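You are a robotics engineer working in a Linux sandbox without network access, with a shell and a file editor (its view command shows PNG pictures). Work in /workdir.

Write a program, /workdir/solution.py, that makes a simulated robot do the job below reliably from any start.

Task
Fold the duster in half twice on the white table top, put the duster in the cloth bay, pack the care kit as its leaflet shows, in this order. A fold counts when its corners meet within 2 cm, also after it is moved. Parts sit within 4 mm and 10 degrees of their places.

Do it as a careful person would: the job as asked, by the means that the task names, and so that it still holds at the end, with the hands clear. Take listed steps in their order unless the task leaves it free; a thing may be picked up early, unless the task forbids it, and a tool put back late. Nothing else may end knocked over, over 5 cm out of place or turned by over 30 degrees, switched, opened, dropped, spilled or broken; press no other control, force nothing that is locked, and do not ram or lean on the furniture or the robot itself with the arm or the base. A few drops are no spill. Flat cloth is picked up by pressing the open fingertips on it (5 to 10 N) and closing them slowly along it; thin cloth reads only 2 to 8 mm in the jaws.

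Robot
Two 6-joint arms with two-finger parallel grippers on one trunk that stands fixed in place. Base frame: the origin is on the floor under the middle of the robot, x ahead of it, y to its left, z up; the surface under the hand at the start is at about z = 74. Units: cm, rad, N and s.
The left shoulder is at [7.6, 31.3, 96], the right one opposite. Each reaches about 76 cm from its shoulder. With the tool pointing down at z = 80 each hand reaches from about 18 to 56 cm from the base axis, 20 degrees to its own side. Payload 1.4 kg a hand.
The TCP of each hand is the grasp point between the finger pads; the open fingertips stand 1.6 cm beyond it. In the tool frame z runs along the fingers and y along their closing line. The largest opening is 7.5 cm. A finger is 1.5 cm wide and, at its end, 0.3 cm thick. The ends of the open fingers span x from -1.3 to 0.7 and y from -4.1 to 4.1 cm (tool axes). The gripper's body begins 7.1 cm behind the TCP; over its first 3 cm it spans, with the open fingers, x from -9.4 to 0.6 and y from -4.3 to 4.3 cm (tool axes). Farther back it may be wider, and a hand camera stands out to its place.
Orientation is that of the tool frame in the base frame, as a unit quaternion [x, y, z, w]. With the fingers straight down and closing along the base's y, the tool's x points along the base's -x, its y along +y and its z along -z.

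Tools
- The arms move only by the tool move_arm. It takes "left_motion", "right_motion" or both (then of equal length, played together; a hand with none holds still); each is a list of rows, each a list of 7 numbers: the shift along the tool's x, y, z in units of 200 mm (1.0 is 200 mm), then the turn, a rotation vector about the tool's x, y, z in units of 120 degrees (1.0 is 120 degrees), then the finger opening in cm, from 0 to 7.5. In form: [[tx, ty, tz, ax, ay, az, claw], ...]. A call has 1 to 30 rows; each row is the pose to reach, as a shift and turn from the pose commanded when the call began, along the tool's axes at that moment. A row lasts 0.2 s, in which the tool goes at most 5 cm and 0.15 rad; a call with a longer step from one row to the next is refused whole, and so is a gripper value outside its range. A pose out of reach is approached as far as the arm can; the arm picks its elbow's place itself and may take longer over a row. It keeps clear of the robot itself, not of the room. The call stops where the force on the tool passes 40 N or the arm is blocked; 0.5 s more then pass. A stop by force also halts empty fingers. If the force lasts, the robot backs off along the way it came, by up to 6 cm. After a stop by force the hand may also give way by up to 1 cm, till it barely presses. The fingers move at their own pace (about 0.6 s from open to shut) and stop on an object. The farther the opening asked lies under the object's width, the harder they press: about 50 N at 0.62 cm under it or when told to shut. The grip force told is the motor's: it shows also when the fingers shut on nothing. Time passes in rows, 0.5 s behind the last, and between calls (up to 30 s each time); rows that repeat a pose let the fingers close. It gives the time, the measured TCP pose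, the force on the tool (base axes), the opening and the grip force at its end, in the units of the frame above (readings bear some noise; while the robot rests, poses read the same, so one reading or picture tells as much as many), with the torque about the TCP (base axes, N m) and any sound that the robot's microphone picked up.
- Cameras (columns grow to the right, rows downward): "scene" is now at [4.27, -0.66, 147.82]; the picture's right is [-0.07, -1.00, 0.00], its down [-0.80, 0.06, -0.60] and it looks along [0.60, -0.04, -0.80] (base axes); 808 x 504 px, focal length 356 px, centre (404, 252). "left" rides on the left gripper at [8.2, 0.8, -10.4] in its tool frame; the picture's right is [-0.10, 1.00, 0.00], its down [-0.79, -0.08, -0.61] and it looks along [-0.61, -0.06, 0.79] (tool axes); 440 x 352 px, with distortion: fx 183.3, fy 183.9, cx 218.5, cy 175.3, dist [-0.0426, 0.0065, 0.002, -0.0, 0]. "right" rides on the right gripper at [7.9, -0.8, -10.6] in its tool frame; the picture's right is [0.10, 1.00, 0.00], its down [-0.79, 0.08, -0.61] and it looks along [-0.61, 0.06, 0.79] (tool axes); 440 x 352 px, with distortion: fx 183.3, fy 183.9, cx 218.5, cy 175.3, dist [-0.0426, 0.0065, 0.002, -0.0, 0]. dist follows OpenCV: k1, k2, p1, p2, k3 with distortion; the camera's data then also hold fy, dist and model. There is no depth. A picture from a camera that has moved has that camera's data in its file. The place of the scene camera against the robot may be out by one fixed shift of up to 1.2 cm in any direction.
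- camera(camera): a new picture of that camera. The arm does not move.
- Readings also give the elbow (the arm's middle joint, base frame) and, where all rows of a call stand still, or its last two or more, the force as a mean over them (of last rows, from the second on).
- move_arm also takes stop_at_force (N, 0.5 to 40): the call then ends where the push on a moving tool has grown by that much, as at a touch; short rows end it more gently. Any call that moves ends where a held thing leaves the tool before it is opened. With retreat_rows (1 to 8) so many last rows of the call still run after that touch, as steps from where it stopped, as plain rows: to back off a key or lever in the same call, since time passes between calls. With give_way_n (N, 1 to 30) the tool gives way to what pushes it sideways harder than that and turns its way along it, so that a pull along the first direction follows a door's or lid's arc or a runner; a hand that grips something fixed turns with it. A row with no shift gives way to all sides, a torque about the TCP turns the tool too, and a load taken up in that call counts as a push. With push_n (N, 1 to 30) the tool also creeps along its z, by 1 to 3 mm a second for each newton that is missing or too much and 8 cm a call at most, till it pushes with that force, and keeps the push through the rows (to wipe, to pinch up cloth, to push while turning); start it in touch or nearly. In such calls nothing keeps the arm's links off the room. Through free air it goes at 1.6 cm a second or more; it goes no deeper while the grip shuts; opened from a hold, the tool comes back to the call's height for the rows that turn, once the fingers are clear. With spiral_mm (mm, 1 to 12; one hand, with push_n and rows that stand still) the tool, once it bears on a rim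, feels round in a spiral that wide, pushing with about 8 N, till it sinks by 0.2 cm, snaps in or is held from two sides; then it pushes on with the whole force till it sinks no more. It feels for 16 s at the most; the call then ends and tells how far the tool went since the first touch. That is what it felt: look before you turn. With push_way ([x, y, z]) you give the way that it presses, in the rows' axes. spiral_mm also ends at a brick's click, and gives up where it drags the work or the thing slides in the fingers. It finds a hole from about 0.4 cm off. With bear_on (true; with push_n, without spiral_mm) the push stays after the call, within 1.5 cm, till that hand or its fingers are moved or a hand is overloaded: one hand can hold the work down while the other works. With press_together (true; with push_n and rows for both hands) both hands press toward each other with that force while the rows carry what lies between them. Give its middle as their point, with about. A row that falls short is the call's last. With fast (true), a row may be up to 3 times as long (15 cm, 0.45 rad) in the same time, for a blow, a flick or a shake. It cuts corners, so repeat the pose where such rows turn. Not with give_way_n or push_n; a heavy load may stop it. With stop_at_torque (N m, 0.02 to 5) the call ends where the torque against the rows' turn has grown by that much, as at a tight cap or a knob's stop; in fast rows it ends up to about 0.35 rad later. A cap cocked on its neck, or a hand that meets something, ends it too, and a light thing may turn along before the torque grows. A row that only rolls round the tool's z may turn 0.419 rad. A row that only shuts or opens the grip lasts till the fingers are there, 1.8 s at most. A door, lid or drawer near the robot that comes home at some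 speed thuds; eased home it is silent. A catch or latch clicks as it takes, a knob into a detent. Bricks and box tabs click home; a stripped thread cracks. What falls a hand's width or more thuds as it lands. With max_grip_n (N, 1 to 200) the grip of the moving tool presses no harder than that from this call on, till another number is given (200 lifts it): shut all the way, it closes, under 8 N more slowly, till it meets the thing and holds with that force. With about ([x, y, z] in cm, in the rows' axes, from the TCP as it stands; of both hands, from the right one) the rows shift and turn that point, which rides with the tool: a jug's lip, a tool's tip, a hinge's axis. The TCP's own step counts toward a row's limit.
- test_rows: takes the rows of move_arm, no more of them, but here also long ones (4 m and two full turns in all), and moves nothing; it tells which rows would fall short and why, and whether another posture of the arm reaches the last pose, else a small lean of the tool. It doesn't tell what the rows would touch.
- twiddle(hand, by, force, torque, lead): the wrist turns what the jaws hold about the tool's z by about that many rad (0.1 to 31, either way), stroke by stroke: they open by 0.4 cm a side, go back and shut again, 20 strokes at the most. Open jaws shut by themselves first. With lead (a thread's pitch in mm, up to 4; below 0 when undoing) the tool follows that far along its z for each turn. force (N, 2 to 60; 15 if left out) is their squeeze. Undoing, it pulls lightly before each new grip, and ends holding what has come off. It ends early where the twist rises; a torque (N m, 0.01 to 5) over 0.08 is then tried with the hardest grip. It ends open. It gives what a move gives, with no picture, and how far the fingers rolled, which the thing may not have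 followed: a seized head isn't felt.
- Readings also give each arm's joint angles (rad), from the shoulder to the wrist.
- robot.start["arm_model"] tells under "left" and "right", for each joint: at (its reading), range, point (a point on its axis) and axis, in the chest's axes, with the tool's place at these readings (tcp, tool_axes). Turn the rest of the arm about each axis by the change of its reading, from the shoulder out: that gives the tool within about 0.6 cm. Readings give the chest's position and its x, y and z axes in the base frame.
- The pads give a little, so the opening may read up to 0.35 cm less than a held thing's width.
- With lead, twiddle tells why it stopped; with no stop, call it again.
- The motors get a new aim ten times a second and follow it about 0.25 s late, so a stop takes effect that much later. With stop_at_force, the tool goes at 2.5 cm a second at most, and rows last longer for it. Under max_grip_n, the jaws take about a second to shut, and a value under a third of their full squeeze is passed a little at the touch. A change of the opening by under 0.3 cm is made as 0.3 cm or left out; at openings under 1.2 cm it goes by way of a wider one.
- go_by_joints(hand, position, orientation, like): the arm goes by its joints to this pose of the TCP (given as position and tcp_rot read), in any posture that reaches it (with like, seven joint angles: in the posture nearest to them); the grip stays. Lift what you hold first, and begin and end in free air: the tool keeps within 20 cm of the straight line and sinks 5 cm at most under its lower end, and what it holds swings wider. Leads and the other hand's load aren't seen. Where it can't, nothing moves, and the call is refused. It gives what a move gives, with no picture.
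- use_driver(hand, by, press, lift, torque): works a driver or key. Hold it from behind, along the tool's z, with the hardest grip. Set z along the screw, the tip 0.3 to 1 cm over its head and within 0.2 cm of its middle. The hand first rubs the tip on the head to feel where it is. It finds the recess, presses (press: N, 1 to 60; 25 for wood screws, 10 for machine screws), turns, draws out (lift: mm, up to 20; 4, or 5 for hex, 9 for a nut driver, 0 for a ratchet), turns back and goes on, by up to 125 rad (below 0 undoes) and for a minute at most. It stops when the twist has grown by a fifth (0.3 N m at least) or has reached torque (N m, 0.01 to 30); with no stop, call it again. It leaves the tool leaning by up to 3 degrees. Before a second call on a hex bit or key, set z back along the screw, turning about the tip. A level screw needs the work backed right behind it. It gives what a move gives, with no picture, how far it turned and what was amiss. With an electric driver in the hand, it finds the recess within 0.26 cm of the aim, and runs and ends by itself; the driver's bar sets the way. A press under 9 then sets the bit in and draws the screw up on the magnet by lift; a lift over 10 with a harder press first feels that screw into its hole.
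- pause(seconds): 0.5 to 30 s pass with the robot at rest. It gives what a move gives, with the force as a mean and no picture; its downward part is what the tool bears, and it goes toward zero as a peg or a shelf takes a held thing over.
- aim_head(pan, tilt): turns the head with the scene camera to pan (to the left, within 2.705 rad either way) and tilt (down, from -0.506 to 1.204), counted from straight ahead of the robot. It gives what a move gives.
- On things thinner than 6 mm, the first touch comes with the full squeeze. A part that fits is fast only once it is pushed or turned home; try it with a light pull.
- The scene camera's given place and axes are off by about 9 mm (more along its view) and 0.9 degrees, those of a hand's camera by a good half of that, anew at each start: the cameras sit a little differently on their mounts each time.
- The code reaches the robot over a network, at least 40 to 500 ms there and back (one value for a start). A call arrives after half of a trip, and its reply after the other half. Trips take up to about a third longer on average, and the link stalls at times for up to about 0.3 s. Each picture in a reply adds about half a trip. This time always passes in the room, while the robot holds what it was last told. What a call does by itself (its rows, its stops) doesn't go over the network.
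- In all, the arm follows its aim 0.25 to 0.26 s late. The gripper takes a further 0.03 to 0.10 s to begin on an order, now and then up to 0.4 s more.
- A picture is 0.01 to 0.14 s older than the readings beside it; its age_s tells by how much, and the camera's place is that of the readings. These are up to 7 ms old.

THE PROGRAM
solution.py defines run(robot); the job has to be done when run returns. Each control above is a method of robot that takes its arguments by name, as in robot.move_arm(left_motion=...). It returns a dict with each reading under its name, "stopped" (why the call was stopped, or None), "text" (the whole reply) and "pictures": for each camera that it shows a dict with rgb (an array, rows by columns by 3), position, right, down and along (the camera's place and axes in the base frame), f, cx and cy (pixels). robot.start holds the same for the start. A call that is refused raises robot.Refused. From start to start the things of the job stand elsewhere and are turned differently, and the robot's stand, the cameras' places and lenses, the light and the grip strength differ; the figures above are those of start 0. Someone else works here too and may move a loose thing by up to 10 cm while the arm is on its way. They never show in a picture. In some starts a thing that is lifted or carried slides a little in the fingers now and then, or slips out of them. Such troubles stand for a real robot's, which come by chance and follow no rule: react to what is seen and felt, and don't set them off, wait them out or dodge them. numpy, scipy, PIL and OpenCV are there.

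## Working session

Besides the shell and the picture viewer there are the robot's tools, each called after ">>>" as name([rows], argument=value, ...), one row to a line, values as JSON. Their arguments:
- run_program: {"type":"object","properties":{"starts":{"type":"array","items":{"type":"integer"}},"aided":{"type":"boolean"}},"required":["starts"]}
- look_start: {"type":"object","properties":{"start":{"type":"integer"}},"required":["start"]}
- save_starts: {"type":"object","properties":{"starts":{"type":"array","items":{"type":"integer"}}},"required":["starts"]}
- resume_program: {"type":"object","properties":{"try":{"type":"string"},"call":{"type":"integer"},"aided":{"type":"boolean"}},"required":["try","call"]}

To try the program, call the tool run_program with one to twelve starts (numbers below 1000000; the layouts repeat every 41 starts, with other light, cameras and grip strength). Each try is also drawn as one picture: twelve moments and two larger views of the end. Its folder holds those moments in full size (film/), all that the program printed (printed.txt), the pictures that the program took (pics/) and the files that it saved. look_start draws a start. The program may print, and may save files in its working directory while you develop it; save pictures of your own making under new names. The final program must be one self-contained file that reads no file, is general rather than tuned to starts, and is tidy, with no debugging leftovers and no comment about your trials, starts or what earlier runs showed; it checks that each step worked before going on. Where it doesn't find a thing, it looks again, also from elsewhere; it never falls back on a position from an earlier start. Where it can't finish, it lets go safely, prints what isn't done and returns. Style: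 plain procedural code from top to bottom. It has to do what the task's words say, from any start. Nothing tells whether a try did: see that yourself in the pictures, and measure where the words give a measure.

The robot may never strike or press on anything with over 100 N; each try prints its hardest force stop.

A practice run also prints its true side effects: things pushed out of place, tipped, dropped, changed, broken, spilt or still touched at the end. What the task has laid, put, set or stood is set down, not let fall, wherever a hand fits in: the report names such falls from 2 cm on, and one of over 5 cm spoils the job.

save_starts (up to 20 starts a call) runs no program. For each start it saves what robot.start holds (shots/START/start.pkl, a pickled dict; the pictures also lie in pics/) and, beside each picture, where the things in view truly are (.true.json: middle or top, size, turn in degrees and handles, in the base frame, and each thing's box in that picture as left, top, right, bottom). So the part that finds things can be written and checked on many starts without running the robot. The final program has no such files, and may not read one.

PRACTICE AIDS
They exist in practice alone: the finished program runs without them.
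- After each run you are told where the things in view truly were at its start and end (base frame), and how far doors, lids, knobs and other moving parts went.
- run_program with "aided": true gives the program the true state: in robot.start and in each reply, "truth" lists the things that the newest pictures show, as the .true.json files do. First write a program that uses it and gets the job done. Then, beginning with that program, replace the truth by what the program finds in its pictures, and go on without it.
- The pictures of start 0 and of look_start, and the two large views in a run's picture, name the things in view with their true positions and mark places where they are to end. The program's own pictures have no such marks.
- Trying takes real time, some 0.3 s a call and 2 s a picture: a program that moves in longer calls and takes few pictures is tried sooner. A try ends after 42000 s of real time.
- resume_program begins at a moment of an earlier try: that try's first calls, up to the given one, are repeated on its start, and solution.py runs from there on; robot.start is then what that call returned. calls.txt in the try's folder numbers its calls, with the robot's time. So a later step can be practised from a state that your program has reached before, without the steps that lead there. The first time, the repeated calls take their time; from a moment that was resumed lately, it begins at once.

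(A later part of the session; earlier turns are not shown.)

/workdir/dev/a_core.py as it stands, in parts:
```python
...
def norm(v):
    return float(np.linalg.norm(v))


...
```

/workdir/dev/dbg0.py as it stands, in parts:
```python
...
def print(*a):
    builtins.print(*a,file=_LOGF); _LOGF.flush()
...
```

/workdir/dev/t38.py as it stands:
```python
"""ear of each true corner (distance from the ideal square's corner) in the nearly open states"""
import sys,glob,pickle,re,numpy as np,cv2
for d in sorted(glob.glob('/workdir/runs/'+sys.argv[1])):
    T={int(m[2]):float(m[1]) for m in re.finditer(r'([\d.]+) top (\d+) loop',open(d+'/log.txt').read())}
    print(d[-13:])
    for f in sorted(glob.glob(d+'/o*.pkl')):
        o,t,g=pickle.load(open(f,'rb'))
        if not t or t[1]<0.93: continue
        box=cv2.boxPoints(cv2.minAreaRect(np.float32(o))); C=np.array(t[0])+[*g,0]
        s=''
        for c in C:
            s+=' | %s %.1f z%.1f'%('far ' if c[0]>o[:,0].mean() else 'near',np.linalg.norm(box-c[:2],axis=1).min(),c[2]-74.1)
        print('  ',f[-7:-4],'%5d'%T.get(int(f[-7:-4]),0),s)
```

```bash
cd /workdir/dev && cat > t42.py <<'EOF'
"""E steps: one line each"""
import sys,glob,re,numpy as np,collections
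np.set_printoptions(precision=1,suppress=True)
cnt=collections.Counter()
for d in sorted(glob.glob('/workdir/runs/'+sys.argv[1])):
    L=open(d+'/log.txt').read().splitlines()
    idx=[i for i,l in enumerate(L) if re.search(r'top (\d+) edge \(',l)]
    for i in idx:
        m=re.search(r'top (\d+) edge \((\[\[.*?\]\]), ([\d.]+)',L[i]); n,op=int(m[1]),float(m[3])
        if op<0.78: continue
        j=next((j for j in range(i+1,len(L)) if ' loop ' in L[j]),len(L)); B=L[i:j]
        e=next((k for k,l in enumerate(B) if '   edge ' in l),None)
        if e is None: cnt['lost']+=1; continue
        def cs(lines):
            out=[]
            for x in lines:
                c=re.search(r'corner (\w)\w+ ([\d.]+) \[.*?\] \[(.*?)\] \S+ \((\d), array\(\[(.*?)\]\)\) ?(\w*)',x)
                if c: out.append((c[1],float(c[2]),int(c[4]),np.linalg.norm(eval(c[5])),c[6][:1] or ('X' if float(c[2])<=.55 else '')))
            return out
        f=lambda C:' '.join('%s%d:%.1f%s'%(c[0],c[2],c[3],c[4]) for c in C)
        near={c[0]:c for c in cs(B[:e])}; w=B[e].split(); length,span,whole,g=float(w[2]),float(w[4]),w[5]=='True',max(float(w[6]),float(w[7]))
        fi=next((k for k,l in enumerate(B) if ' FAR ' in l),None); si=next((k for k,l in enumerate(B) if ' SMOOTH ' in l),None)
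        why='FOLD' if any('DOWN' in l for l in B) else 'abort' if fi else 'nearX' if any(c[4]=='X' for c in near.values()) else 'nearB' if any(c[4] for c in near.values()) else 'short' if length<=28.2 else 'span' if span<=25 else 'thick' if g>=.26 else 'other'
        cnt[why]+=1
        if len(sys.argv)>2: print(d[-2:],'%3d'%n,op,'%-6s'%why,f(near.values()),'%.1f %.1f %.2f'%(length,span,g),'| far',fi and ' '.join('%d:%.2f/%.1f%s'%(c[2],c[1],c[3],c[4]) for c in cs(B[e:fi])),'| sm',si and f(cs(B[si:])))
print(cnt)
EOF
python3 t42.py '213*' 1
```

```text
01  28 1.0 FOLD   l2:0.1 r1:0.5 28.9 26.5 0.21 | far 3:0.81/1.0 0:0.81/0.3 | sm None
01  92 0.97 FOLD   l0:0.3 r3:0.4 28.5 26.3 0.19 | far 1:0.76/1.1 2:0.80/0.3 | sm None
01 157 0.96 FOLD   l3:0.1 r2:0.6 28.9 26.0 0.23 | far 0:0.78/1.1 1:0.79/0.6 | sm None
01 221 0.78 short  l2:0.9 r3:0.6 25.1 19.6 0.21 | far None | sm l2:1.0 r3:3.6X l2:3.6 r3:1.4X
01 230 0.86 abort  l1:0.9 r0:0.1 28.9 25.8 0.21 | far 2:0.77/0.4 3:0.55/3.4X | sm l1:1.0 r0:0.9 l1:1.2 r0:1.1
01 241 0.99 nearB  l2:0.1 r3:2.7B 29.0 26.4 0.65 | far None | sm l2:0.3 r3:2.2 l2:0.7 r3:2.1
01 249 0.99 nearB  l1:2.1B r0:0.3 27.1 25.4 0.21 | far None | sm l1:3.2 r0:0.4 l1:3.9 r0:1.3
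01 259 0.96 nearB  l2:1.8 r3:2.4B 29.0 26.5 0.21 | far None | sm l2:2.9 r3:2.7 l2:3.5 r3:2.0X
01 268 0.87 nearB  l1:2.6B r0:0.1 29.2 23.6 0.21 | far None | sm l1:2.8 r0:2.6 l1:2.4 r0:4.3
01 277 0.88 nearB  l2:0.5 r3:2.7B 29.4 26.5 0.21 | far None | sm l2:2.7 r3:2.7 l2:1.8X r3:2.1X
01 285 0.86 abort  l1:0.4 r0:0.1 29.1 26.4 0.21 | far 2:0.80/0.8 3:0.56/1.8B | sm l1:2.1 r0:2.6 l1:2.5X r0:2.7X
01 296 1.0 nearB  l2:0.4 r3:5.0B 29.1 23.3 0.21 | far None | sm l2:2.4 r3:1.4 l2:2.1X r3:0.9X
01 304 0.99 abort  l1:0.4 r0:0.1 29.3 27.1 0.21 | far 2:0.77/0.6 3:0.56/2.0 | sm l1:1.9 r0:1.0 l1:1.3X r0:1.1
04  44 0.96 abort  l3:0.3 r0:0.2 28.8 26.2 0.20 | far 2:0.80/0.3 1:0.73/1.0 | sm l3:3.1 r0:0.6 l3:3.0 r0:2.4
04  55 0.86 nearB  l2:0.1 r1:4.8B 29.5 23.4 0.23 | far None | sm l2:0.1 r1:2.6X l2:0.5 r1:2.5X
04  63 0.99 abort  l3:0.1 r0:0.3 29.0 26.3 0.23 | far 2:0.82/0.3 1:0.55/3.3X | sm l3:1.4B r0:0.3 l3:0.8X r0:0.2
04  74 0.98 nearB  l2:0.1 r1:2.2B 29.3 24.3 0.20 | far None | sm l2:0.3 r1:0.3X l2:0.6 r1:0.6
04  82 1.0 FOLD   l3:0.2 r0:0.3 29.1 26.5 0.23 | far 2:0.82/0.3 1:0.78/0.3 | sm None
04 154 1.0 abort  l1:0.1 r2:0.2 28.7 25.6 0.20 | far 0:0.80/0.2 3:0.79/0.2 | sm l1:1.0 r2:0.3 l1:1.8 r2:1.4X
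04 164 0.99 abort  l0:0.1 r3:1.0 28.6 26.5 0.20 | far 1:0.57/1.6B 2:0.81/0.2 | sm l0:0.5 r3:0.4 l0:0.5 r3:0.2
04 175 1.0 FOLD   l1:0.6 r2:0.1 29.4 27.0 0.20 | far 0:0.82/0.3 3:0.80/0.3 | sm None
04 207 0.93 FOLD   l0:0.2 r3:0.1 29.1 26.6 0.23 | far 1:0.78/1.1 2:0.80/0.1 | sm None
04 270 0.82 FOLD   l1:0.4 r2:0.4 28.5 25.5 0.20 | far 0:0.75/0.6 3:0.76/0.7 | sm None
05  36 0.86 FOLD   l1:0.1 r0:0.7 28.8 26.7 0.20 | far 2:0.80/0.7 3:0.81/0.1 | sm None
05 134 0.82 nearB  l3:5.0B r0:0.5 28.9 21.9 0.20 | far None | sm l3:1.6 r0:0.5 l3:1.7 r0:0.4
05 142 0.98 short  l2:0.3 r1:0.7 28.1 24.9 0.20 | far None | sm l2:2.3 r1:2.5 l2:3.5 r1:2.3
05 151 0.85 abort  l3:2.5 r0:0.4 28.9 26.9 0.20 | far 2:0.71/0.3 1:0.55/4.8X | sm l3:2.5 r0:6.6X l3:1.7X r0:1.3
05 161 0.98 nearB  l2:0.9 r1:0.9B 27.9 25.6 0.17 | far None | sm l2:2.3 r1:1.4 l2:1.9 r1:3.0
05 171 0.88 nearX  l3:6.5X r0:0.7 29.4 22.1 0.20 | far None | sm l3:2.8X r0:1.0 l3:1.5X r0:1.6
05 179 0.92 nearB  l2:0.2 r1:1.3B 29.2 26.7 0.17 | far None | sm l2:1.9 r1:2.8 l2:0.9 r1:3.1X
05 189 0.87 nearX  l3:7.1X r0:0.7 29.1 21.5 0.20 | far None | sm l3:4.4X r0:0.6B l3:3.5X r0:0.9
05 197 0.98 abort  l2:0.2 r1:0.7 29.0 26.5 0.17 | far 3:0.55/5.7X 0:0.81/0.4 | sm l2:1.1 r1:0.4 l2:0.8 r1:1.1
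05 208 0.98 nearX  l3:7.2X r0:0.4 29.6 21.8 0.17 | far None | sm l3:4.3X r0:0.9 l3:3.7X r0:1.3
05 216 0.97 abort  l2:0.5 r1:2.3 29.4 26.7 0.17 | far 2:0.55/9.0X 0:0.59/1.1 | sm l2:2.7 r1:3.6X l2:2.0 r1:5.0X
05 228 0.96 nearX  l3:6.9X r0:0.5 29.3 21.7 0.30 | far None | sm l3:4.3X r0:0.5B l3:3.7X r0:1.3
05 237 0.97 short  l2:0.4 r1:0.7 28.0 25.7 0.17 | far None | sm l2:0.9 r1:0.5 l2:1.1 r1:0.5
05 246 0.99 nearX  l3:7.0X r0:0.4 29.6 22.0 0.20 | far None | sm l3:4.2X r0:0.4 l3:3.8X r0:0.9
09  26 0.85 nearB  l2:0.1 r1:2.5B 29.2 26.6 0.78 | far None | sm l2:0.9 r1:2.5B l2:0.8 r1:1.6
09  34 1.0 FOLD   l3:0.4 r0:0.4 28.7 26.0 0.20 | far 2:0.81/0.5 1:0.77/1.1 | sm None
09  65 0.86 FOLD   l2:0.2 r1:0.3 28.9 26.9 0.20 | far 3:0.81/0.3 0:0.81/0.0 | sm None
09 136 0.98 FOLD   l0:0.2 r3:0.3 28.8 25.9 0.20 | far 1:0.82/0.4 2:0.81/0.3 | sm None
09 216 0.9 nearB  l3:0.4 r0:0.7B 28.3 22.2 0.20 | far None | sm l3:2.2 r0:1.4 l3:3.5 r0:2.4
09 224 0.85 FOLD   l2:0.4 r1:0.5 28.4 26.1 0.20 | far 3:0.80/0.5 0:0.79/0.2 | sm None
12  55 0.87 short  l1:0.7 r0:0.4 27.4 25.4 0.21 | far None | sm l1:0.9 r0:0.2 l1:1.1 r0:0.4
12  64 0.99 abort  l2:0.6 r3:0.5 29.2 26.0 0.20 | far 1:0.75/1.1 0:0.79/0.3 | sm l2:2.6 r3:2.3 l2:2.8 r3:3.0
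12  75 0.87 abort  l1:2.1 r0:0.2 28.9 26.7 0.21 | far 2:0.73/0.5 3:0.74/0.4 | sm l1:2.6 r0:2.3 l1:2.8 r0:2.7
12  85 0.88 abort  l2:0.4 r3:0.4 28.9 26.2 0.23 | far 1:0.65/2.2B 0:0.79/0.2 | sm l2:1.3 r3:2.5 l2:2.2X r3:2.7
12  96 0.88 nearB  l1:2.8B r0:0.1 29.8 24.9 0.20 | far None | sm l1:1.3 r0:2.3 l1:2.4X r0:2.6X
12 106 0.99 FOLD   l1:0.0 r0:0.1 29.6 26.8 0.20 | far 2:0.80/0.6 3:0.82/0.1 | sm None
12 163 0.97 abort  l1:2.1 r0:0.1 28.8 26.1 0.23 | far 2:0.71/0.4 3:0.77/0.4 | sm l1:2.9 r0:1.9 l1:3.5 r0:2.6
12 173 0.87 FOLD   l2:0.2 r3:0.4 28.7 26.1 0.20 | far 1:0.76/1.3 0:0.80/0.2 | sm None
82  37 0.8 nearB  l3:2.6B r0:0.5 28.8 25.9 0.18 | far None | sm l3:1.6 r0:0.1 l3:1.7 r0:0.4
82  53 0.96 nearB  l2:0.1 r1:1.9B 28.1 23.8 0.21 | far None | sm l2:3.0 r1:3.4 l2:0.7X r1:3.4X
82  70 0.82 abort  l2:0.1 r1:3.6 28.9 26.3 0.21 | far 3:0.66/2.1 0:0.63/0.7 | sm l2:0.4 r1:4.6X l2:0.3 r1:4.2X
82  81 0.91 nearB  l3:3.3B r0:3.7 29.2 23.9 0.24 | far None | sm l3:1.7 r0:3.4 l3:1.8 r0:3.5
82  90 0.86 FOLD   l2:0.4 r1:1.5 28.4 25.8 0.21 | far 3:0.70/1.6 0:0.80/0.5 | sm None
82 167 0.98 FOLD   l0:0.1 r3:0.2 28.5 26.4 0.21 | far 1:0.68/1.1 2:0.80/0.4 | sm None
82 212 0.79 nearX  l1:3.0X r2:0.3 28.6 22.4 0.21 | far None | sm l1:1.3X r2:0.6 l1:0.5X r2:1.7X
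82 221 0.98 abort  l0:0.9 r3:0.6 28.4 26.2 0.18 | far 1:0.59/2.1B 2:0.76/0.2 | sm l0:1.2 r3:0.1 l0:1.4 r3:0.4
82 232 0.99 nearB  l1:2.8B r2:0.4 28.9 23.9 0.18 | far None | sm l1:2.0 r2:2.0 l1:1.9X r2:1.7X
86  34 0.98 nearB  l2:0.1 r1:2.5B 28.8 22.8 0.18 | far None | sm l2:1.5 r1:0.5X l2:1.0 r1:0.4X
86  42 1.0 abort  l3:0.4 r0:0.3 29.2 26.6 0.18 | far 2:0.81/0.4 1:0.55/3.3X | sm l3:0.4 r0:1.2 l3:2.1 r0:1.5
86  53 0.99 nearB  l2:0.0 r1:4.8B 29.5 23.6 0.21 | far None | sm l2:0.9 r1:1.6X l2:1.1 r1:1.6X
86  62 0.99 abort  l3:0.6 r0:0.2 28.8 26.4 0.21 | far 2:0.82/0.2 1:0.55/3.6X | sm l3:0.7 r0:1.1 l3:1.6 r0:1.6
86  73 0.99 nearB  l2:0.0 r1:5.0B 29.6 23.8 0.18 | far None | sm l2:0.8 r1:1.0X l2:1.1 r1:1.0X
86  81 0.96 abort  l3:0.2 r0:0.4 28.8 26.6 0.21 | far 2:0.80/0.4 1:0.55/4.0X | sm l3:0.7 r0:1.0 l3:1.4 r0:1.6
86  92 0.99 nearB  l2:0.2 r1:4.9B 29.7 23.2 0.21 | far None | sm l2:1.1 r1:2.5X l2:1.1 r1:1.5X
86 100 1.0 abort  l3:0.6 r0:0.2 29.0 26.8 0.18 | far 2:0.80/0.4 1:0.55/3.0X | sm l3:0.6 r0:1.3 l3:2.1 r0:1.6
86 111 1.0 nearB  l2:0.1 r1:2.6B 29.9 23.7 0.21 | far None | sm l2:1.2 r1:0.8X l2:1.2 r1:0.8X
86 119 1.0 abort  l3:0.5 r0:0.5 28.6 26.6 0.18 | far 2:0.78/0.2 1:0.55/3.8X | sm l3:0.5 r0:1.2 l3:2.3 r0:1.9
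86 130 0.99 nearB  l2:0.1 r1:5.0B 29.8 23.4 0.21 | far None | sm l2:1.0 r1:4.4B l2:1.1 r1:2.0X
86 139 1.0 abort  l3:1.1 r0:0.5 29.0 26.5 0.18 | far 2:0.81/0.3 1:0.55/1.8X | sm l3:0.6B r0:1.3 l3:1.2 r0:1.7
86 150 1.0 nearB  l2:0.0 r1:2.4B 29.5 24.2 0.18 | far None | sm l2:1.3 r1:2.6 l2:1.1 r1:1.9X
86 158 0.98 FOLD   l3:0.9 r0:0.6 28.9 27.0 0.18 | far 2:0.81/0.3 1:0.72/1.1 | sm None
86 225 0.84 nearX  l2:0.4 r1:2.8X 29.4 23.1 0.21 | far None | sm l2:1.4 r1:1.3X l2:1.0 r1:1.4X
86 233 0.98 abort  l3:0.3 r0:0.4 29.4 26.9 0.18 | far 2:0.80/0.3 1:0.55/3.7X | sm l3:0.9 r0:1.5 l3:0.7 r0:1.8
86 244 1.0 nearB  l2:0.1 r1:4.7B 29.6 24.9 0.21 | far None | sm l2:1.4 r1:1.5X l2:1.4 r1:1.8X
86 252 0.97 abort  l3:0.1 r0:0.4 28.7 26.4 0.18 | far 2:0.80/0.4 1:0.55/4.3X | sm l3:1.3 r0:1.3 l3:0.7 r0:1.3
86 263 0.98 nearB  l2:0.1 r1:4.7B 29.6 23.9 0.21 | far None | sm l2:1.6 r1:2.4X l2:1.3 r1:2.5X
86 272 0.97 nearB  l3:0.2 r0:2.1B 29.1 24.4 0.21 | far None | sm l3:1.8 r0:4.5 l3:0.9 r0:2.4X
86 281 0.96 nearX  l2:0.2 r1:3.8X 29.1 23.7 0.21 | far None | sm l2:1.4 r1:2.4X l2:1.6 r1:1.3X
89  59 0.94 abort  l3:0.2 r0:0.1 29.3 25.8 0.21 | far 2:0.76/0.6 1:0.60/0.8B | sm l3:1.6 r0:1.7 l3:1.4X r0:2.7X
89  70 0.96 nearB  l2:2.1 r1:5.3B 29.4 23.2 0.21 | far None | sm l2:3.6 r1:3.5 l2:5.5X r1:0.9X
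89  78 0.98 FOLD   l3:1.1 r0:0.3 29.2 26.7 0.25 | far 2:0.78/0.6 1:0.79/0.1 | sm None
89 101 0.93 abort  l2:0.6 r1:2.0 28.2 26.3 0.25 | far 3:0.55/4.5X 0:0.65/0.6 | sm l2:2.0 r1:2.6 l2:2.1X r1:1.8X
89 112 0.97 abort  l3:0.8 r0:2.0 29.2 27.0 0.21 | far 2:0.78/0.7 1:0.66/1.3 | sm l3:2.5 r0:2.7 l3:3.0 r0:3.2
89 123 0.87 nearX  l2:0.4 r1:2.1X 30.0 26.6 0.21 | far None | sm l2:1.3 r1:3.8 l2:2.5 r1:2.7X
89 132 0.79 thick  l3:2.1 r0:3.5 29.1 26.8 1.08 | far None | sm l3:3.0 r0:2.8 l3:2.8 r0:2.9
89 140 0.79 abort  l2:1.8 r1:2.0 28.4 25.5 0.23 | far 3:0.55/6.1X 0:0.72/0.7 | sm l2:3.4 r1:1.8 l2:3.5 r1:1.8
89 150 0.81 FOLD   l3:1.7 r0:1.7 29.4 26.6 0.25 | far 2:0.78/0.9 1:0.70/1.6 | sm None
89 184 0.92 abort  l2:1.8 r1:0.5 29.2 27.0 0.21 | far 3:0.55/4.0X 0:0.80/0.3 | sm l2:3.4 r1:1.0 l2:3.6 r1:1.5
89 195 0.86 abort  l3:2.3 r0:0.4 28.9 26.3 0.23 | far 2:0.75/0.7 1:0.65/1.4 | sm l3:2.3 r0:1.9 l3:2.5 r0:2.5
89 206 0.84 abort  l2:2.1 r1:2.2 29.3 26.8 0.23 | far 3:0.64/2.6B 0:0.77/0.3 | sm l2:3.3 r1:2.3 l2:3.5 r1:2.3
89 216 0.82 abort  l3:1.7 r0:1.7 29.4 26.4 0.23 | far 2:0.75/0.9 1:0.63/2.2B | sm l3:2.2 r0:3.3 l3:2.2 r0:3.4
89 227 0.82 abort  l2:1.8 r1:2.3 29.2 27.0 0.23 | far 3:0.67/1.7 0:0.77/0.3 | sm l2:3.3 r1:2.3 l2:3.5X r1:1.0
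89 237 0.82 abort  l3:1.8 r0:1.7 29.2 26.4 0.23 | far 2:0.76/0.8 1:0.63/1.9 | sm l3:2.3 r0:3.1 l3:2.0 r0:3.3
91 117 0.95 FOLD   l1:0.4 r2:0.3 28.9 26.5 0.20 | far 0:0.79/0.6 3:0.78/0.4 | sm None
91 191 0.96 abort  l0:0.5 r1:0.5 28.7 26.3 0.20 | far 3:0.69/3.2B 2:0.78/0.6 | sm l0:0.8 r1:0.7 l0:0.8 r1:0.5
91 202 0.97 nearB  l3:1.2B r2:0.4 29.1 26.4 0.20 | far None | sm l3:4.9X r2:2.1 l3:4.9X r2:3.4
91 210 0.88 abort  l0:0.4 r1:0.6 29.4 27.4 0.20 | far 3:0.58/3.4B 2:0.74/0.8 | sm l0:0.4 r1:0.3 l0:0.3 r1:0.4
91 221 0.99 FOLD   l3:0.9 r2:0.3 29.5 26.8 0.20 | far 0:0.82/0.4 1:0.79/0.5 | sm None
91 246 0.99 FOLD   l0:0.1 r1:0.3 29.4 27.1 0.20 | far 3:0.77/0.9 2:0.81/0.2 | sm None
92  49 0.96 nearX  l0:0.1 r1:2.3X 29.4 23.5 0.23 | far None | sm l0:1.9 r1:4.7 l0:3.0 r1:3.6X
92  57 0.86 abort  l3:0.6 r2:0.2 29.1 27.0 0.20 | far 0:0.75/0.3 1:0.64/2.6B | sm l3:1.5 r2:0.5 l3:1.4 r2:1.0X
92  68 0.96 abort  l0:0.4 r1:3.2 29.5 26.6 0.20 | far 3:0.75/1.6 2:0.71/0.4 | sm l0:0.6 r1:5.5 l0:0.4 r1:4.6
92  80 0.86 abort  l3:0.8 r2:0.5 29.4 26.6 0.20 | far 0:0.79/0.4 1:0.55/2.4X | sm l3:3.0 r2:2.1 l3:3.6X r2:3.1X
92  91 0.99 nearB  l0:0.6 r1:4.1B 28.4 26.4 0.20 | far None | sm l0:1.0 r1:2.9 l0:2.1 r1:3.0
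92 100 0.87 abort  l3:1.2 r2:0.2 29.6 26.7 0.20 | far 0:0.80/0.5 1:0.69/2.5B | sm l3:0.7 r2:0.4 l3:0.6 r2:0.2
92 110 1.0 nearB  l0:0.5 r1:1.9B 29.0 27.0 0.20 | far None | sm l0:2.7 r1:2.5 l0:0.6X r1:3.0X
92 119 0.88 abort  l3:0.8 r2:0.2 29.8 27.0 0.20 | far 0:0.81/0.6 1:0.66/2.8B | sm l3:2.4 r2:0.2 l3:1.9 r2:0.3
92 130 0.99 FOLD   l0:0.6 r1:0.4 29.1 26.6 0.20 | far 3:0.78/1.8 2:0.81/0.1 | sm None
92 201 0.79 short  l1:1.6 r0:1.3 26.7 21.8 0.17 | far None | sm l1:1.5 r0:0.6 l1:1.8 r0:0.6
92 209 0.96 thick  l2:0.6 r3:0.2 28.4 26.4 0.76 | far None | sm l2:2.2 r3:1.7 l2:1.8 r3:2.7
92 218 0.86 FOLD   l1:1.4 r0:0.8 29.1 26.4 0.20 | far 2:0.80/0.6 3:0.80/0.5 | sm None
95  32 0.98 FOLD   l3:0.2 r2:0.3 29.2 26.3 0.19 | far 0:0.80/0.9 1:0.80/0.4 | sm None
95 119 0.84 short  l3:0.1 r2:0.4 28.1 25.7 0.22 | far None | sm l3:1.8 r2:2.2 l3:1.7X r2:2.7X
95 127 0.99 FOLD   l0:0.3 r1:0.4 28.6 26.9 0.19 | far 3:0.80/0.6 2:0.82/0.2 | sm None
99  24 0.82 abort  l2:0.2 r1:0.3 28.4 25.3 0.22 | far 3:0.73/0.4 0:0.74/0.4 | sm l2:0.7 r1:0.5 l2:0.8 r1:0.4
99  34 0.99 FOLD   l3:0.4 r0:0.6 28.8 26.8 0.20 | far 2:0.81/0.5 1:0.80/0.5 | sm None
99 102 0.92 FOLD   l2:0.5 r3:0.4 28.6 26.1 0.20 | far 1:0.72/0.3 0:0.77/0.4 | sm None
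99 194 0.98 FOLD   l2:0.1 r1:0.1 28.8 26.2 0.18 | far 3:0.78/0.9 0:0.81/0.2 | sm None
Counter({'abort': 42, 'nearB': 32, 'FOLD': 29, 'nearX': 10, 'short': 6, 'thick': 2, 'lost': 1})
```

```bash
cd /workdir/dev && for s in 86 105 104 92 101 91; do python3 t38.py "213_start$s"; done | cut -c1-110; grep -n MARK ../runs/213_start86/log.txt | head; cat dbg2.py | grep -n -A22 "def mark\|def resume"
```

```text
s/213_start86
   032   438  | far  0.8 z0.0 | near 2.1 z0.0 | near 0.8 z0.0 | far  0.8 z0.9
   033   458  | far  0.6 z0.0 | near 2.7 z0.0 | near 0.8 z0.0 | far  0.9 z0.9
   041   530  | near 0.3 z0.4 | far  4.1 z1.5 | far  0.4 z0.3 | near 0.6 z0.0
   051   616  | far  0.4 z0.0 | near 5.0 z0.0 | near 0.3 z0.0 | far  1.4 z1.0
   052   636  | far  0.4 z0.0 | near 5.1 z0.0 | near 0.3 z0.0 | far  1.3 z1.0
   060   709  | near 0.2 z0.4 | far  4.5 z1.5 | far  0.5 z0.5 | near 1.6 z0.0
   061   730  | near 0.2 z0.4 | far  4.5 z1.5 | far  0.5 z0.5 | near 1.4 z0.0
   071   821  | far  0.8 z0.0 | near 5.1 z0.0 | near 0.3 z0.0 | far  1.2 z1.0
   072   841  | far  0.8 z0.0 | near 5.2 z0.0 | near 0.3 z0.0 | far  1.1 z1.0
   080   914  | near 0.5 z0.7 | far  4.7 z1.5 | far  0.6 z0.8 | near 0.9 z0.0
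   090  1001  | far  0.6 z0.0 | near 5.3 z0.0 | near 0.3 z0.0 | far  0.9 z0.8
   091  1022  | far  0.5 z0.0 | near 5.2 z0.0 | near 0.5 z0.0 | far  1.2 z0.8
   099  1095  | near 0.8 z0.5 | far  3.7 z1.3 | far  0.5 z0.5 | near 0.7 z0.0
   109  1186  | far  0.5 z0.0 | near 2.8 z0.0 | near 0.2 z0.0 | far  1.6 z0.9
   110  1206  | far  0.5 z0.0 | near 2.8 z0.0 | near 0.3 z0.0 | far  1.5 z0.9
   118  1280  | near 0.4 z0.7 | far  4.3 z1.6 | far  0.2 z0.5 | near 1.1 z0.0
   128  1365  | far  0.6 z0.0 | near 5.4 z0.0 | near 0.3 z0.0 | far  1.8 z0.9
   129  1386  | far  0.5 z0.0 | near 5.2 z0.0 | near 0.3 z0.0 | far  1.8 z0.9
   137  1459  | near 0.2 z0.2 | far  2.2 z1.5 | far  0.5 z0.5 | near 1.6 z0.0
   138  1480  | near 0.2 z0.2 | far  2.2 z1.5 | far  0.4 z0.5 | near 1.6 z0.0
   148  1557  | far  0.8 z0.0 | near 1.7 z0.0 | near 0.2 z0.0 | far  1.6 z1.1
   149  1578  | far  0.9 z0.0 | near 2.6 z0.0 | near 0.3 z0.0 | far  1.7 z1.1
   157  1650  | near 0.2 z0.4 | far  1.5 z0.8 | far  0.5 z0.6 | near 1.2 z0.0
   232  2411  | near 0.5 z0.4 | far  5.3 z1.3 | far  0.5 z0.6 | near 0.4 z0.2
   242  2501  | far  0.7 z0.0 | near 5.5 z0.0 | near 0.1 z0.0 | far  1.1 z0.7
   243  2521  | far  0.7 z0.0 | near 5.4 z0.0 | near 0.0 z0.0 | far  1.1 z0.7
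   251  2592  | near 0.2 z0.8 | far  5.1 z0.8 | far  0.8 z0.8 | near 1.3 z0.0
   261  2683  | far  0.5 z0.0 | near 5.5 z0.1 | near 0.1 z0.0 | far  1.0 z0.5
   262  2703  | far  0.5 z0.0 | near 5.5 z0.2 | near 0.1 z0.0 | far  1.0 z0.5
   270  2776  | near 3.9 z0.0 | far  5.7 z1.3 | far  0.7 z0.7 | near 0.3 z0.0
   271  2796  | near 2.6 z0.0 | far  5.4 z1.3 | far  0.5 z0.7 | near 0.3 z0.0
   279  2869  | far  2.7 z0.0 | near 5.4 z0.0 | near 0.1 z0.0 | far  0.6 z0.5
   280  2889  | far  2.2 z0.0 | near 4.1 z0.0 | near 0.3 z0.0 | far  0.7 z0.5
   288  2967  | near 1.3 z1.2 | far  2.8 z1.8 | far  0.8 z1.0 | near 0.4 z0.0
/213_start105
   141  1776  | far  0.4 z0.0 | near 0.4 z0.6 | near 1.3 z1.4 | far  1.5 z1.8
   160  1935  | far  0.9 z0.8 | near 1.0 z1.0 | near 0.6 z0.5 | far  2.2 z1.6
   196  2286  | far  0.7 z0.0 | near 1.0 z0.2 | near 0.7 z1.3 | far  7.0 z0.9
   206  2369  | near 0.4 z0.6 | far  0.8 z0.0 | far  0.8 z0.0 | near 7.7 z0.3
   207  2388  | near 0.4 z0.6 | far  0.8 z0.0 | far  0.8 z0.0 | near 7.7 z0.1
   215  2458  | far  0.7 z0.0 | near 0.6 z0.2 | near 0.7 z1.3 | far  7.1 z0.9
   226  2558  | near 0.4 z0.6 | far  3.1 z0.0 | far  0.6 z0.0 | near 7.3 z0.1
   227  2578  | near 0.4 z0.6 | far  3.0 z0.0 | far  0.6 z0.0 | near 7.3 z0.0
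   235  2649  | far  0.6 z0.0 | near 1.4 z1.1 | near 0.5 z1.4 | far  7.1 z0.5
   236  2669  | far  0.5 z0.0 | near 1.1 z0.6 | near 0.5 z1.4 | far  7.1 z0.5
   244  2727  | near 0.7 z0.5 | far  2.0 z0.0 | far  0.8 z0.0 | near 6.9 z0.0
   245  2747  | near 0.5 z0.4 | far  1.7 z0.1 | far  0.7 z0.0 | near 7.4 z0.0
   253  2818  | far  0.8 z0.0 | near 1.1 z0.0 | near 0.5 z1.1 | far  7.1 z0.5
/213_start104
   042   690  | near 0.3 z0.0 | far  1.5 z0.0 | far  0.5 z0.5 | near 1.0 z0.6
   043   710  | near 0.3 z0.0 | far  1.5 z0.0 | far  0.5 z0.5 | near 0.8 z0.5
   062   883  | near 0.3 z0.0 | far  3.9 z1.6 | far  0.8 z0.5 | near 1.0 z0.0
   072   967  | far  0.3 z0.4 | near 2.4 z0.0 | near 0.4 z0.0 | far  1.1 z0.7
   073   987  | far  0.2 z0.4 | near 2.5 z0.0 | near 0.3 z0.0 | far  1.1 z0.7
   081  1057  | near 0.2 z0.0 | far  1.3 z0.5 | far  0.7 z0.6 | near 0.8 z0.3
   152  1544  | far  0.6 z0.8 | near 2.1 z1.6 | near 0.1 z0.0 | far  0.6 z0.0
   153  1564  | far  0.6 z0.8 | near 1.3 z0.6 | near 0.1 z0.0 | far  0.6 z0.0
   163  1647  | near 0.2 z0.3 | far  2.9 z0.0 | far  0.7 z0.8 | near 0.4 z0.9
   173  1721  | far  0.8 z0.9 | near 1.6 z0.4 | near 0.2 z0.0 | far  0.6 z0.5
   174  1741  | far  0.8 z0.9 | near 1.2 z0.3 | near 0.2 z0.0 | far  0.6 z0.5
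   205  1911  | near 0.7 z0.5 | far  3.2 z0.0 | far  0.6 z0.0 | near 1.4 z0.0
   206  1930  | near 0.7 z0.5 | far  3.2 z0.0 | far  0.6 z0.0 | near 1.5 z0.0
s/213_start92
   047  1071  | near 0.6 z0.4 | near 2.2 z1.5 | far  1.0 z0.1 | far  1.1 z0.0
   048  1093  | near 0.6 z0.3 | near 2.3 z0.8 | far  0.9 z0.1 | far  1.1 z0.0
   066  1261  | near 0.5 z0.9 | near 2.4 z1.3 | far  0.7 z0.7 | far  2.0 z0.0
   067  1283  | near 0.6 z1.0 | near 1.1 z1.0 | far  0.7 z0.6 | far  1.9 z0.0
   089  1517  | near 0.6 z0.6 | near 3.1 z1.2 | far  0.6 z0.6 | far  1.8 z0.2
   090  1540  | near 0.7 z0.6 | near 2.0 z1.3 | far  0.6 z0.6 | far  1.8 z0.2
   109  1724  | near 0.6 z0.0 | near 2.3 z1.1 | far  0.4 z0.3 | far  1.2 z0.5
   128  1902  | near 0.7 z0.7 | near 2.3 z1.2 | far  0.4 z0.4 | far  1.9 z1.0
   129  1924  | near 0.7 z0.7 | near 1.0 z1.1 | far  0.4 z0.4 | far  1.9 z1.0
   208  2737  | far  1.0 z0.5 | far  2.3 z0.9 | near 0.8 z0.7 | near 0.8 z1.3
/213_start101
   027   411  | far  0.8 z0.8 | near 0.6 z0.0 | near 0.6 z0.0 | far  1.4 z0.9
   091   942  | near 1.0 z0.0 | far  1.5 z1.4 | far  0.5 z0.0 | near 0.6 z0.8
   156  1415  | far  2.2 z0.0 | far  1.2 z1.0 | near 0.5 z0.5 | near 0.4 z0.0
   239  2260  | far  0.5 z0.0 | far  1.3 z0.0 | near 0.3 z0.2 | near 3.8 z0.0
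   240  2280  | far  0.5 z0.0 | far  1.3 z0.0 | near 0.3 z0.2 | near 3.2 z0.0
   248  2343  | near 0.3 z0.0 | near 1.3 z0.8 | far  0.7 z0.3 | far  2.3 z1.7
   257  2433  | far  0.4 z0.4 | far  3.1 z1.1 | near 1.6 z0.0 | near 2.6 z0.0
   258  2454  | far  0.4 z0.4 | far  3.0 z1.0 | near 2.8 z0.0 | near 2.6 z0.0
   294  2798  | far  0.4 z0.5 | far  1.4 z1.4 | near 0.6 z0.0 | near 6.0 z0.7
   295  2818  | far  0.5 z0.5 | far  1.4 z1.4 | near 0.6 z0.0 | near 5.4 z0.1
   303  2899  | near 0.2 z0.4 | near 0.9 z0.0 | far  0.8 z0.4 | far  3.5 z1.9
   313  2988  | far  0.2 z0.1 | far  1.5 z1.3 | near 0.4 z0.0 | near 2.9 z0.0
s/213_start91
   116  1514  | far  0.7 z1.1 | near 0.5 z0.0 | near 0.1 z0.2 | far  1.8 z0.0
   189  2229  | near 1.8 z1.8 | near 1.3 z1.1 | far  0.6 z0.1 | far  1.4 z0.0
   190  2250  | near 0.9 z1.2 | near 0.8 z0.8 | far  0.6 z0.1 | far  1.4 z0.0
   200  2324  | far  0.6 z0.0 | far  1.5 z0.0 | near 0.6 z0.8 | near 3.4 z1.8
   201  2345  | far  0.6 z0.0 | far  1.7 z0.0 | near 0.8 z0.8 | near 1.6 z2.0
   219  2485  | far  0.1 z0.0 | far  0.7 z0.3 | near 0.5 z0.1 | near 2.2 z1.3
   220  2507  | far  0.2 z0.0 | far  0.7 z0.2 | near 0.4 z0.1 | near 1.3 z1.2
   245  2665  | near 0.2 z0.7 | near 0.6 z0.0 | far  0.3 z1.0 | far  1.1 z0.0
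159: 460.3 MARK edge34
211: 533.1 MARK edge42
268: 638.4 MARK edge53
328: 732.5 MARK edge62
385: 843.3 MARK edge73
437: 916.5 MARK edge81
488:1024.2 MARK edge92
540:1097.1 MARK edge100
597:1208.3 MARK edge111
649:1282.1 MARK edge119
```

```bash
cd /workdir/dev && for s in 99 105 101 95; do echo == $s; grep -n "START\|SHOW\|RELEASED\|TENT\|pinch right.*open [34]" ../runs/213_start$s/log.txt | head -12 | cut -c1-260; done; grep -n -A12 "^def show\|^def layers(" dbg*.py | cut -c1-220 | head -50; grep -n -A14 "^def mark\|^def resume" dbg*.py | head -50
```

```text
== 99
48: 237.4    pinch right [43.7   2.13] open 4.6 down [ 0.07 -0.06  0.31] got [-0.36 -0.24  0.45] gap 0.22 (2, [-1.9, 2.1, 0.4])
63: 345.3    pinch right [57.06 -7.77] open 4.6 down [-0.18 -0.05  0.4 ] got [0.07 0.22 0.45] gap 0.23 (1, [0.7, -2.4, 1.3])
210: 698.8 START (-0.5 -0.4 0.9) (-29.4 -0.3 0.9) (-29.2 -0.3 0.4) max 29.4
218: 720.3    pinch right [36.03 -7.63] open 3.8 down [-0.38  0.03  0.12] got [0.87 2.43 0.22] gap 0.2 (3, [-2.0, 11.5, -1.2])
220: 724.4 TENT [ 0.69 -0.23] [[0.2, 0.1], [-0.2, 0.7]]
222: 735.7 SHOW ready top/bot [[1.0, 1.0, 3.2], [0.5, -0.5, 0.7]] L [1.8 4.2 3.1] K [6.2 8.  9.1] in tool [[2.4, -0.6, -2.2], [4.6, -2.5, -1.6]] F 1.3 6.05 0.2 far [[29.5, -0.1, 0.1], [29.1, 0.3, 1.1]]
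223: 738.2 SHOW in top/bot [[2.0, 1.9, 3.3], [0.5, -0.5, 0.6]] L [4.6 4.1 2.8] K [6.2 8.  9.1] in tool [[0.7, -1.9, -2.8], [3.5, -4.7, -3.1]] F 0.1 6.05 0.2 far [[29.5, -0.1, 0.1], [29.1, 0.3, 1.1]]
224: 742.9 SHOW shut top/bot [[1.8, 2.3, 4.0], [1.9, -0.1, 3.1]] L [3.2 4.6 2. ] K [6.1 8.1 9.1] in tool [[0.4, 0.1, -3.4], [2.9, -0.3, -4.2]] F 1.5 0.2 0.2 far [[28.8, -0.0, 0.1], [28.4, 0.3, 1.0]]
225: 748.7 SHOW lay top/bot [[-10.3, 3.8, 18.1], [-10.5, 1.4, 18.2]] L [-10.3   5.3  15.1] K [-10.6  12.7  13.9] in tool [[0.5, 0.1, -3.3], [2.7, -0.2, -4.2]] F 0.0 0.2 0.2 far [[7.0, 0.9, 0.1], [6.6, 1.3, 1.1]]
227: 753.8 SHOW lay top/bot [[-0.5, 3.4, 9.7], [-0.6, 1.0, 10.0]] L [-1.6  4.8  7. ] K [-1.9 12.3  7.2] in tool [[0.4, 0.1, -3.2], [2.6, -0.1, -4.2]] F -0.1 0.2 0.2 far [[7.0, 0.9, 0.1], [6.6, 1.3, 1.0]]
229: 756.9 SHOW lay top/bot [[3.8, 3.5, 6.0], [3.8, 1.1, 6.4]] L [2.2 4.8 3.7] K [ 2.1 12.4  4.3] in tool [[0.3, 0.2, -3.1], [2.5, -0.0, -4.2]] F -1.2 0.2 0.2 far [[7.0, 0.9, 0.1], [6.6, 1.3, 0.9]]
231: 759.8 SHOW down top/bot [[5.8, 3.4, 3.6], [5.9, 0.9, 3.9]] L [4.3 4.6 1.1] K [ 4.6 12.1  2.1] in tool [[0.3, 0.1, -3.2], [2.5, 0.1, -4.2]] F 1.6 0.2 0.2 far [[7.1, 0.7, 0.1], [6.5, 1.4, 1.5]]
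== 105
41: 131.9    pinch right [50.11 -3.61] open 4.6 down [0.14 0.06 0.45] got [0.12 0.34 0.59] gap 0.3 (2, [-2.7, 1.7, 1.4])
243: 558.0 START (0.5 -0.6 1.3) (-28.5 0.1 0.8) (-28.7 -0.2 0.3) max 29.3
249: 574.0    pinch right [36.47 -7.76] open 3.8 down [-0.55  0.06  0.13] got [0.31 2.46 0.27] gap 0.2 (1, [-1.7, 11.6, -1.0])
251: 577.6 TENT [ 1.1  -0.07] [[0.4, -0.3], [-0.1, 0.8]]
253: 587.8 SHOW ready top/bot [[1.6, 2.0, 2.1], [0.8, 0.0, 0.9]] L [2.  4.  3.1] K [6.3 8.1 8.9] in tool [[2.0, -0.9, -0.7], [3.9, -2.3, -1.4]] F 1.4 6.04 0.2 far [[29.2, 0.5, 0.1], [29.7, 1.1, 1.4]]
254: 589.7 SHOW in top/bot [[3.6, 1.2, 2.6], [0.9, -0.2, 1.0]] L [5.1 4.  2.9] K [6.3 8.1 8.9] in tool [[2.0, -1.4, -2.1], [2.9, -4.6, -3.1]] F 0.3 6.04 0.2 far [[29.2, 0.5, 0.1], [29.7, 1.1, 1.4]]
255: 593.8 SHOW shut top/bot [[3.5, 2.8, 2.4], [2.4, -0.3, 2.4]] L [3.7 4.4 2.2] K [6.3 8.1 8.9] in tool [[1.2, 0.0, -1.2], [3.2, -0.8, -3.5]] F 1.4 0.2 0.2 far [[29.2, 0.5, 0.1], [29.7, 1.0, 1.4]]
256: 598.9 SHOW lay top/bot [[-10.0, 3.5, 16.0], [-10.0, 0.7, 17.5]] L [-10.1   5.   15.1] K [-10.1  12.5  13.8] in tool [[1.1, 0.1, -1.3], [3.3, 0.1, -3.6]] F 0.4 0.2 0.2 far [[7.2, 1.2, 0.1], [7.7, 1.5, 1.0]]
258: 602.8 SHOW lay top/bot [[-0.2, 3.9, 7.7], [0.4, 1.0, 9.0]] L [-0.7  5.1  6.9] K [-0.9 12.9  7.1] in tool [[0.9, 0.2, -1.2], [3.2, 0.4, -3.5]] F 0.7 0.2 0.2 far [[7.1, 1.2, 0.1], [7.5, 1.3, 0.7]]
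260: 605.0 SHOW lay top/bot [[3.6, 3.6, 4.2], [4.3, 0.7, 5.5]] L [3.  4.8 3.6] K [ 3.  12.6  4.1] in tool [[0.9, 0.2, -1.1], [3.2, 0.2, -3.4]] F 0.1 0.2 0.2 far [[7.1, 1.2, 0.1], [7.5, 1.3, 0.7]]
262: 606.8 SHOW down top/bot [[5.8, 3.9, 2.1], [6.5, 1.0, 3.5]] L [5.4 5.1 1.5] K [ 5.7 12.4  2.3] in tool [[1.0, 0.0, -1.1], [3.2, 0.0, -3.5]] F 1.6 0.2 0.2 far [[7.6, 1.2, 0.1], [8.0, 1.2, 0.6]]
263: 609.1 RELEASED (0.6 -0.1 0.5) (-0.2 -3.5 1.7) (0.2 0.6 0.3) max 4.4
== 101
178: 515.0 START (0.1 -0.1 0.5) (-29.4 0.1 0.5) (-28.7 -0.1 0.2) max 29.5
185: 533.3    pinch right [34.65 -7.43] open 3.8 down [-0.71  0.14  0.16] got [0.3  1.82 0.23] gap 0.21 (3, [-0.5, 11.4, -1.4])
187: 537.2 TENT [ 0.48 -0.46] [[-0.2, 0.2], [0.4, -0.2]]
189: 547.7 SHOW ready top/bot [[0.2, 0.3, 1.6], [0.9, 0.6, 1.2]] L [2.1 4.2 2.8] K [5.9 8.7 9. ] in tool [[3.2, -2.2, -2.3], [3.3, -1.9, -1.5]] F 0.8 5.98 0.21 far [[29.4, 0.7, 0.7], [29.5, 0.8, 1.2]]
190: 549.6 SHOW in top/bot [[1.0, -0.1, 2.0], [1.2, 0.4, 1.5]] L [4.7 4.3 3.1] K [5.9 8.7 9. ] in tool [[2.9, -3.6, -3.6], [2.9, -3.7, -2.9]] F -0.4 5.98 0.21 far [[29.4, 0.7, 0.7], [29.5, 0.8, 1.2]]
191: 554.0 SHOW shut top/bot [[3.2, 1.0, 4.8], [2.7, 1.0, 2.5]] L [3.4 4.9 2.3] K [5.8 8.7 9. ] in tool [[1.9, 1.5, -4.0], [2.8, -0.4, -2.7]] F 1.3 0.21 0.21 far [[29.3, 0.7, 0.7], [29.4, 0.8, 1.2]]
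192: 559.3 SHOW lay top/bot [[-8.4, 1.7, 17.7], [-9.2, 1.5, 16.4]] L [-9.5  4.9 14.5] K [-9.9 12.2 13.9] in tool [[2.0, 1.2, -4.0], [2.6, 0.3, -2.9]] F -1.4 0.21 0.21 far [[8.7, 0.7, 0.8], [8.8, 0.8, 1.2]]
194: 563.6 SHOW lay top/bot [[3.3, 1.6, 9.4], [1.9, 1.3, 8.6]] L [0.9 4.5 6.8] K [ 0.2 12.2  7.1] in tool [[1.8, 1.4, -4.0], [2.4, 0.3, -2.9]] F -0.1 0.21 0.21 far [[8.7, 0.6, 0.7], [8.8, 0.7, 1.2]]
196: 566.0 SHOW lay top/bot [[7.5, 1.4, 5.7], [6.2, 1.2, 5.0]] L [5.  4.4 3.4] K [ 4.3 12.1  4.2] in tool [[1.8, 1.3, -3.9], [2.4, 0.4, -2.8]] F 0.1 0.21 0.21 far [[8.7, 0.5, 0.7], [8.9, 0.6, 1.2]]
198: 568.5 SHOW down top/bot [[8.6, 0.7, 4.7], [7.7, 0.9, 3.8]] L [7.2 4.4 2.2] K [ 6.9 11.6  2.3] in tool [[2.6, 0.3, -3.9], [2.7, -0.2, -2.7]] F 3.8 0.21 0.21 far [[8.6, 0.2, 0.3], [8.6, 0.4, 1.3]]
199: 571.0 RELEASED (0.1 0.1 0.1) (2.0 0.7 0.0) (1.2 0.0 0.2) max 2.1
245: 682.3    pinch right [ 39.77 -39.35] open 4.6 down [-0.07  0.2   0.3 ] got [-0.05  0.19  0.35] gap 0.17 (3, [-2.6, 1.3, -0.0])
== 95
200: 625.7 START (0.5 0.2 0.5) (-28.8 0.4 0.5) (-28.6 0.4 -0.4) max 29.3
206: 644.8    pinch right [34.73 -7.47] open 3.8 down [-0.54  0.23  0.14] got [0.38 2.3  0.26] gap 0.16 (3, [-1.6, 11.3, -1.6])
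208: 649.1 TENT [ 0.68 -0.66] [[-0.3, 0.6], [-0.5, 0.5]]
210: 660.8 SHOW ready top/bot [[0.2, 0.6, 1.3], [0.1, 0.4, 0.4]] L [2.2 4.6 2.8] K [5.9 8.4 8.8] in tool [[3.4, -2.5, -2.3], [3.9, -3.1, -1.8]] F 0.7 6.05 0.16 far [[28.8, 0.6, 0.5], [29.3, 0.4, 1.0]]
211: 663.4 SHOW in top/bot [[0.4, 0.4, 1.2], [0.2, 0.3, 0.5]] L [4.8 4.5 3. ] K [5.9 8.4 8.8] in tool [[2.7, -4.6, -3.3], [3.0, -5.2, -3.0]] F 0.6 6.05 0.16 far [[28.8, 0.6, 0.5], [29.3, 0.4, 1.0]]
212: 668.2 SHOW shut top/bot [[2.2, 0.0, 3.6], [1.9, -0.1, 3.0]] L [3.4 4.9 2.1] K [5.8 8.5 8.9] in tool [[2.9, 0.1, -4.4], [3.2, -0.5, -4.2]] F 2.3 0.22 0.16 far [[28.6, 0.6, 0.5], [29.2, 0.5, 0.9]]
213: 673.9 SHOW lay top/bot [[-8.6, 1.1, 17.6], [-9.3, 0.9, 17.6]] L [-9.2  5.1 14.3] K [-9.5 12.2 14.1] in tool [[2.7, 0.7, -4.4], [2.9, -0.0, -4.5]] F -1.4 0.22 0.16 far [[7.3, -1.2, 0.5], [7.8, -1.3, 0.9]]
215: 679.2 SHOW lay top/bot [[2.6, 1.3, 8.9], [2.0, 0.6, 9.2]] L [-0.   4.1  6.5] K [-0.7 11.6  7.1] in tool [[1.8, 1.7, -3.8], [2.3, 1.1, -4.2]] F -0.2 0.22 0.16 far [[7.3, -1.2, 0.5], [7.8, -1.3, 0.9]]
217: 682.5 SHOW lay top/bot [[6.1, -1.3, 5.5], [5.3, -1.3, 6.1]] L [3.8 2.4 3.1] K [ 3.4 10.   4.4] in tool [[2.5, 0.8, -4.2], [2.5, -0.2, -4.4]] F -0.1 0.22 0.16 far [[7.3, -1.2, 0.5], [7.8, -1.3, 1.0]]
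219: 685.5 SHOW down top/bot [[9.0, -1.1, 3.1], [8.5, -1.3, 3.5]] L [6.6 2.4 0.8] K [6.1 9.9 2. ] in tool [[2.3, 1.0, -4.1], [2.4, 0.4, -4.3]] F 1.0 0.22 0.16 far [[8.0, -1.1, 0.4], [8.5, -1.3, 0.7]]
220: 688.6 RELEASED (0.7 0.2 0.1) (1.3 0.2 0.1) (0.6 0.7 0.2) max 1.3
274: 834.5    pinch right [ 44.   -38.49] open 4.6 down [-0.12  0.2   0.4 ] got [-0.12  0.1   0.37] gap 0.22 (1, [-2.4, 1.6, -2.3])
dbg3.py:52:def layers(ahead):
dbg3.py-53-    if not tr() or 'layers' not in S: return
dbg3.py-54-    S['truth']={t['name']:t for t in S['last'].get('truth',[])} if S['last'].get('truth') and 0 else S['truth']
dbg3.py-55-    C=np.array(tr()[0])[S['layers']]; A=np.array([[*ahead,0],[*left_of(ahead),0],[0,0,1]])
dbg3.py-56-    return ' '.join('(%.1f %.1f %.1f)'%tuple(v) for v in ((C-C[0])@A.T)[1:])+' max %.1f'%max(dists())
dbg3.py-57-def sample_view(view,tag,ahead):
dbg3.py-58-    _N[0]+=1
dbg3.py-59-    pickle.dump(dict(view={k:view.get(k) for k in('pose','f','c','dist','rgb','name','gap','tool')},truth=tr(),gauge=gauge(),
dbg3.py-60-        S={k:v for k,v in S.items() if k in('fix','own gripper','caddy','table','parts','layers','open corner','zone','far','pose','felt table')}),open(f'v{_N[0]:03d}_{tag}.pkl','wb'))
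dbg3.py-61-    keep(view,tag); print(tag.upper(),layers(ahead))
dbg3.py-62-def strip_err(ahead):
dbg3.py-63-    if not tr(): return
dbg3.py-64-    C=np.array(tr()[0]); A=np.array([[*ahead,0],[*left_of(ahead),0],[0,0,1]]); Q=(C-C.mean(0))@A.T
--
dbg4.py:83:def show(tag, a):
dbg4.py-84-    keep(look('left'), 'L' + tag)
dbg4.py-85-    if not tr(): return
dbg4.py-86-    A = np.array([[*a, 0], [*-left_of(a), 0], [0, 0, 1]]); O = at(S['P0'], 74)
dbg4.py-87-    C = np.array(tr()[0])[S['layers']] + at(gauge(), 0)
dbg4.py-88-    print('SHOW', tag, 'top/bot', ((C[2:] - O) @ A.T).round(1).tolist(), 'L', ((tip_of('left') - O) @ A.T).round(1), 'K', ((tip_of('right') - O) @ A.T).round(1),
dbg4.py-89-          'in tool', ((C[2:] - tip_of('left')) @ S['pose']['left'][1]).round(1).tolist(), 'F', S['last']['left_ft_force'][2], gap('left'), gap('right'), 'far', ((C[:2] - O) @ A.T).round(1).tolist())
dbg4.py-90-
dbg4.py-91-
dbg0.py:28:def resume(robot):
dbg0.py-29-    S.update(robot=robot, pose={})
dbg0.py-30-    r=robot.pause(seconds=0.5); note(r); S['cmd']=dict(S['pose'])
dbg0.py-31-    S['grip']={h:(0 if r[h+'_gripper_force']>5 else round(r[h+'_finger_gap'],1)) for h in SIDE}
dbg0.py-32-    shot('scene')
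--
dbg3.py:30:def resume(robot,run,tag):
dbg3.py-31-    begin(robot); keepers={k:S[k] for k in('robot','last')}
dbg3.py-32-    S.update(pickle.load(open(f'/workdir/runs/{run}/state_{tag}.pkl','rb'))); S.update(keepers); note(robot.start)
dbg3.py:33:def mark(tag):
dbg3.py-34-    note(S['robot'].pause(seconds=0.5)); dump(tag); print('MARK',tag)
dbg3.py-35-def watch(hand, tag):
dbg3.py-36-    keep(look(hand), hand + '_' + tag.replace(' ', '')); print(tag, tr(), dists(), gap(hand), 'tip', tip_of(hand))
dbg3.py-37-def pairs(ahead):
dbg3.py-38-    if not tr(): return
dbg3.py-39-    C=np.array(tr()[0]); A=np.array([[*ahead,0],[*left_of(ahead),0],[0,0,1]]); m=C.mean(0); m[2]=74
dbg3.py-40-    return 'in frame', ((C-m)@A.T).round(1).tolist()
dbg3.py-41-def variant():
dbg3.py-42-    import os
dbg3.py-43-    for k in range(1000):
dbg3.py-44-        try: os.mkdir(f'/tmp/variant/{k}'); return k
dbg3.py-45-        except FileExistsError: pass
dbg3.py-46-def set_layers(outline):
dbg3.py-47-    if not tr(): return
```

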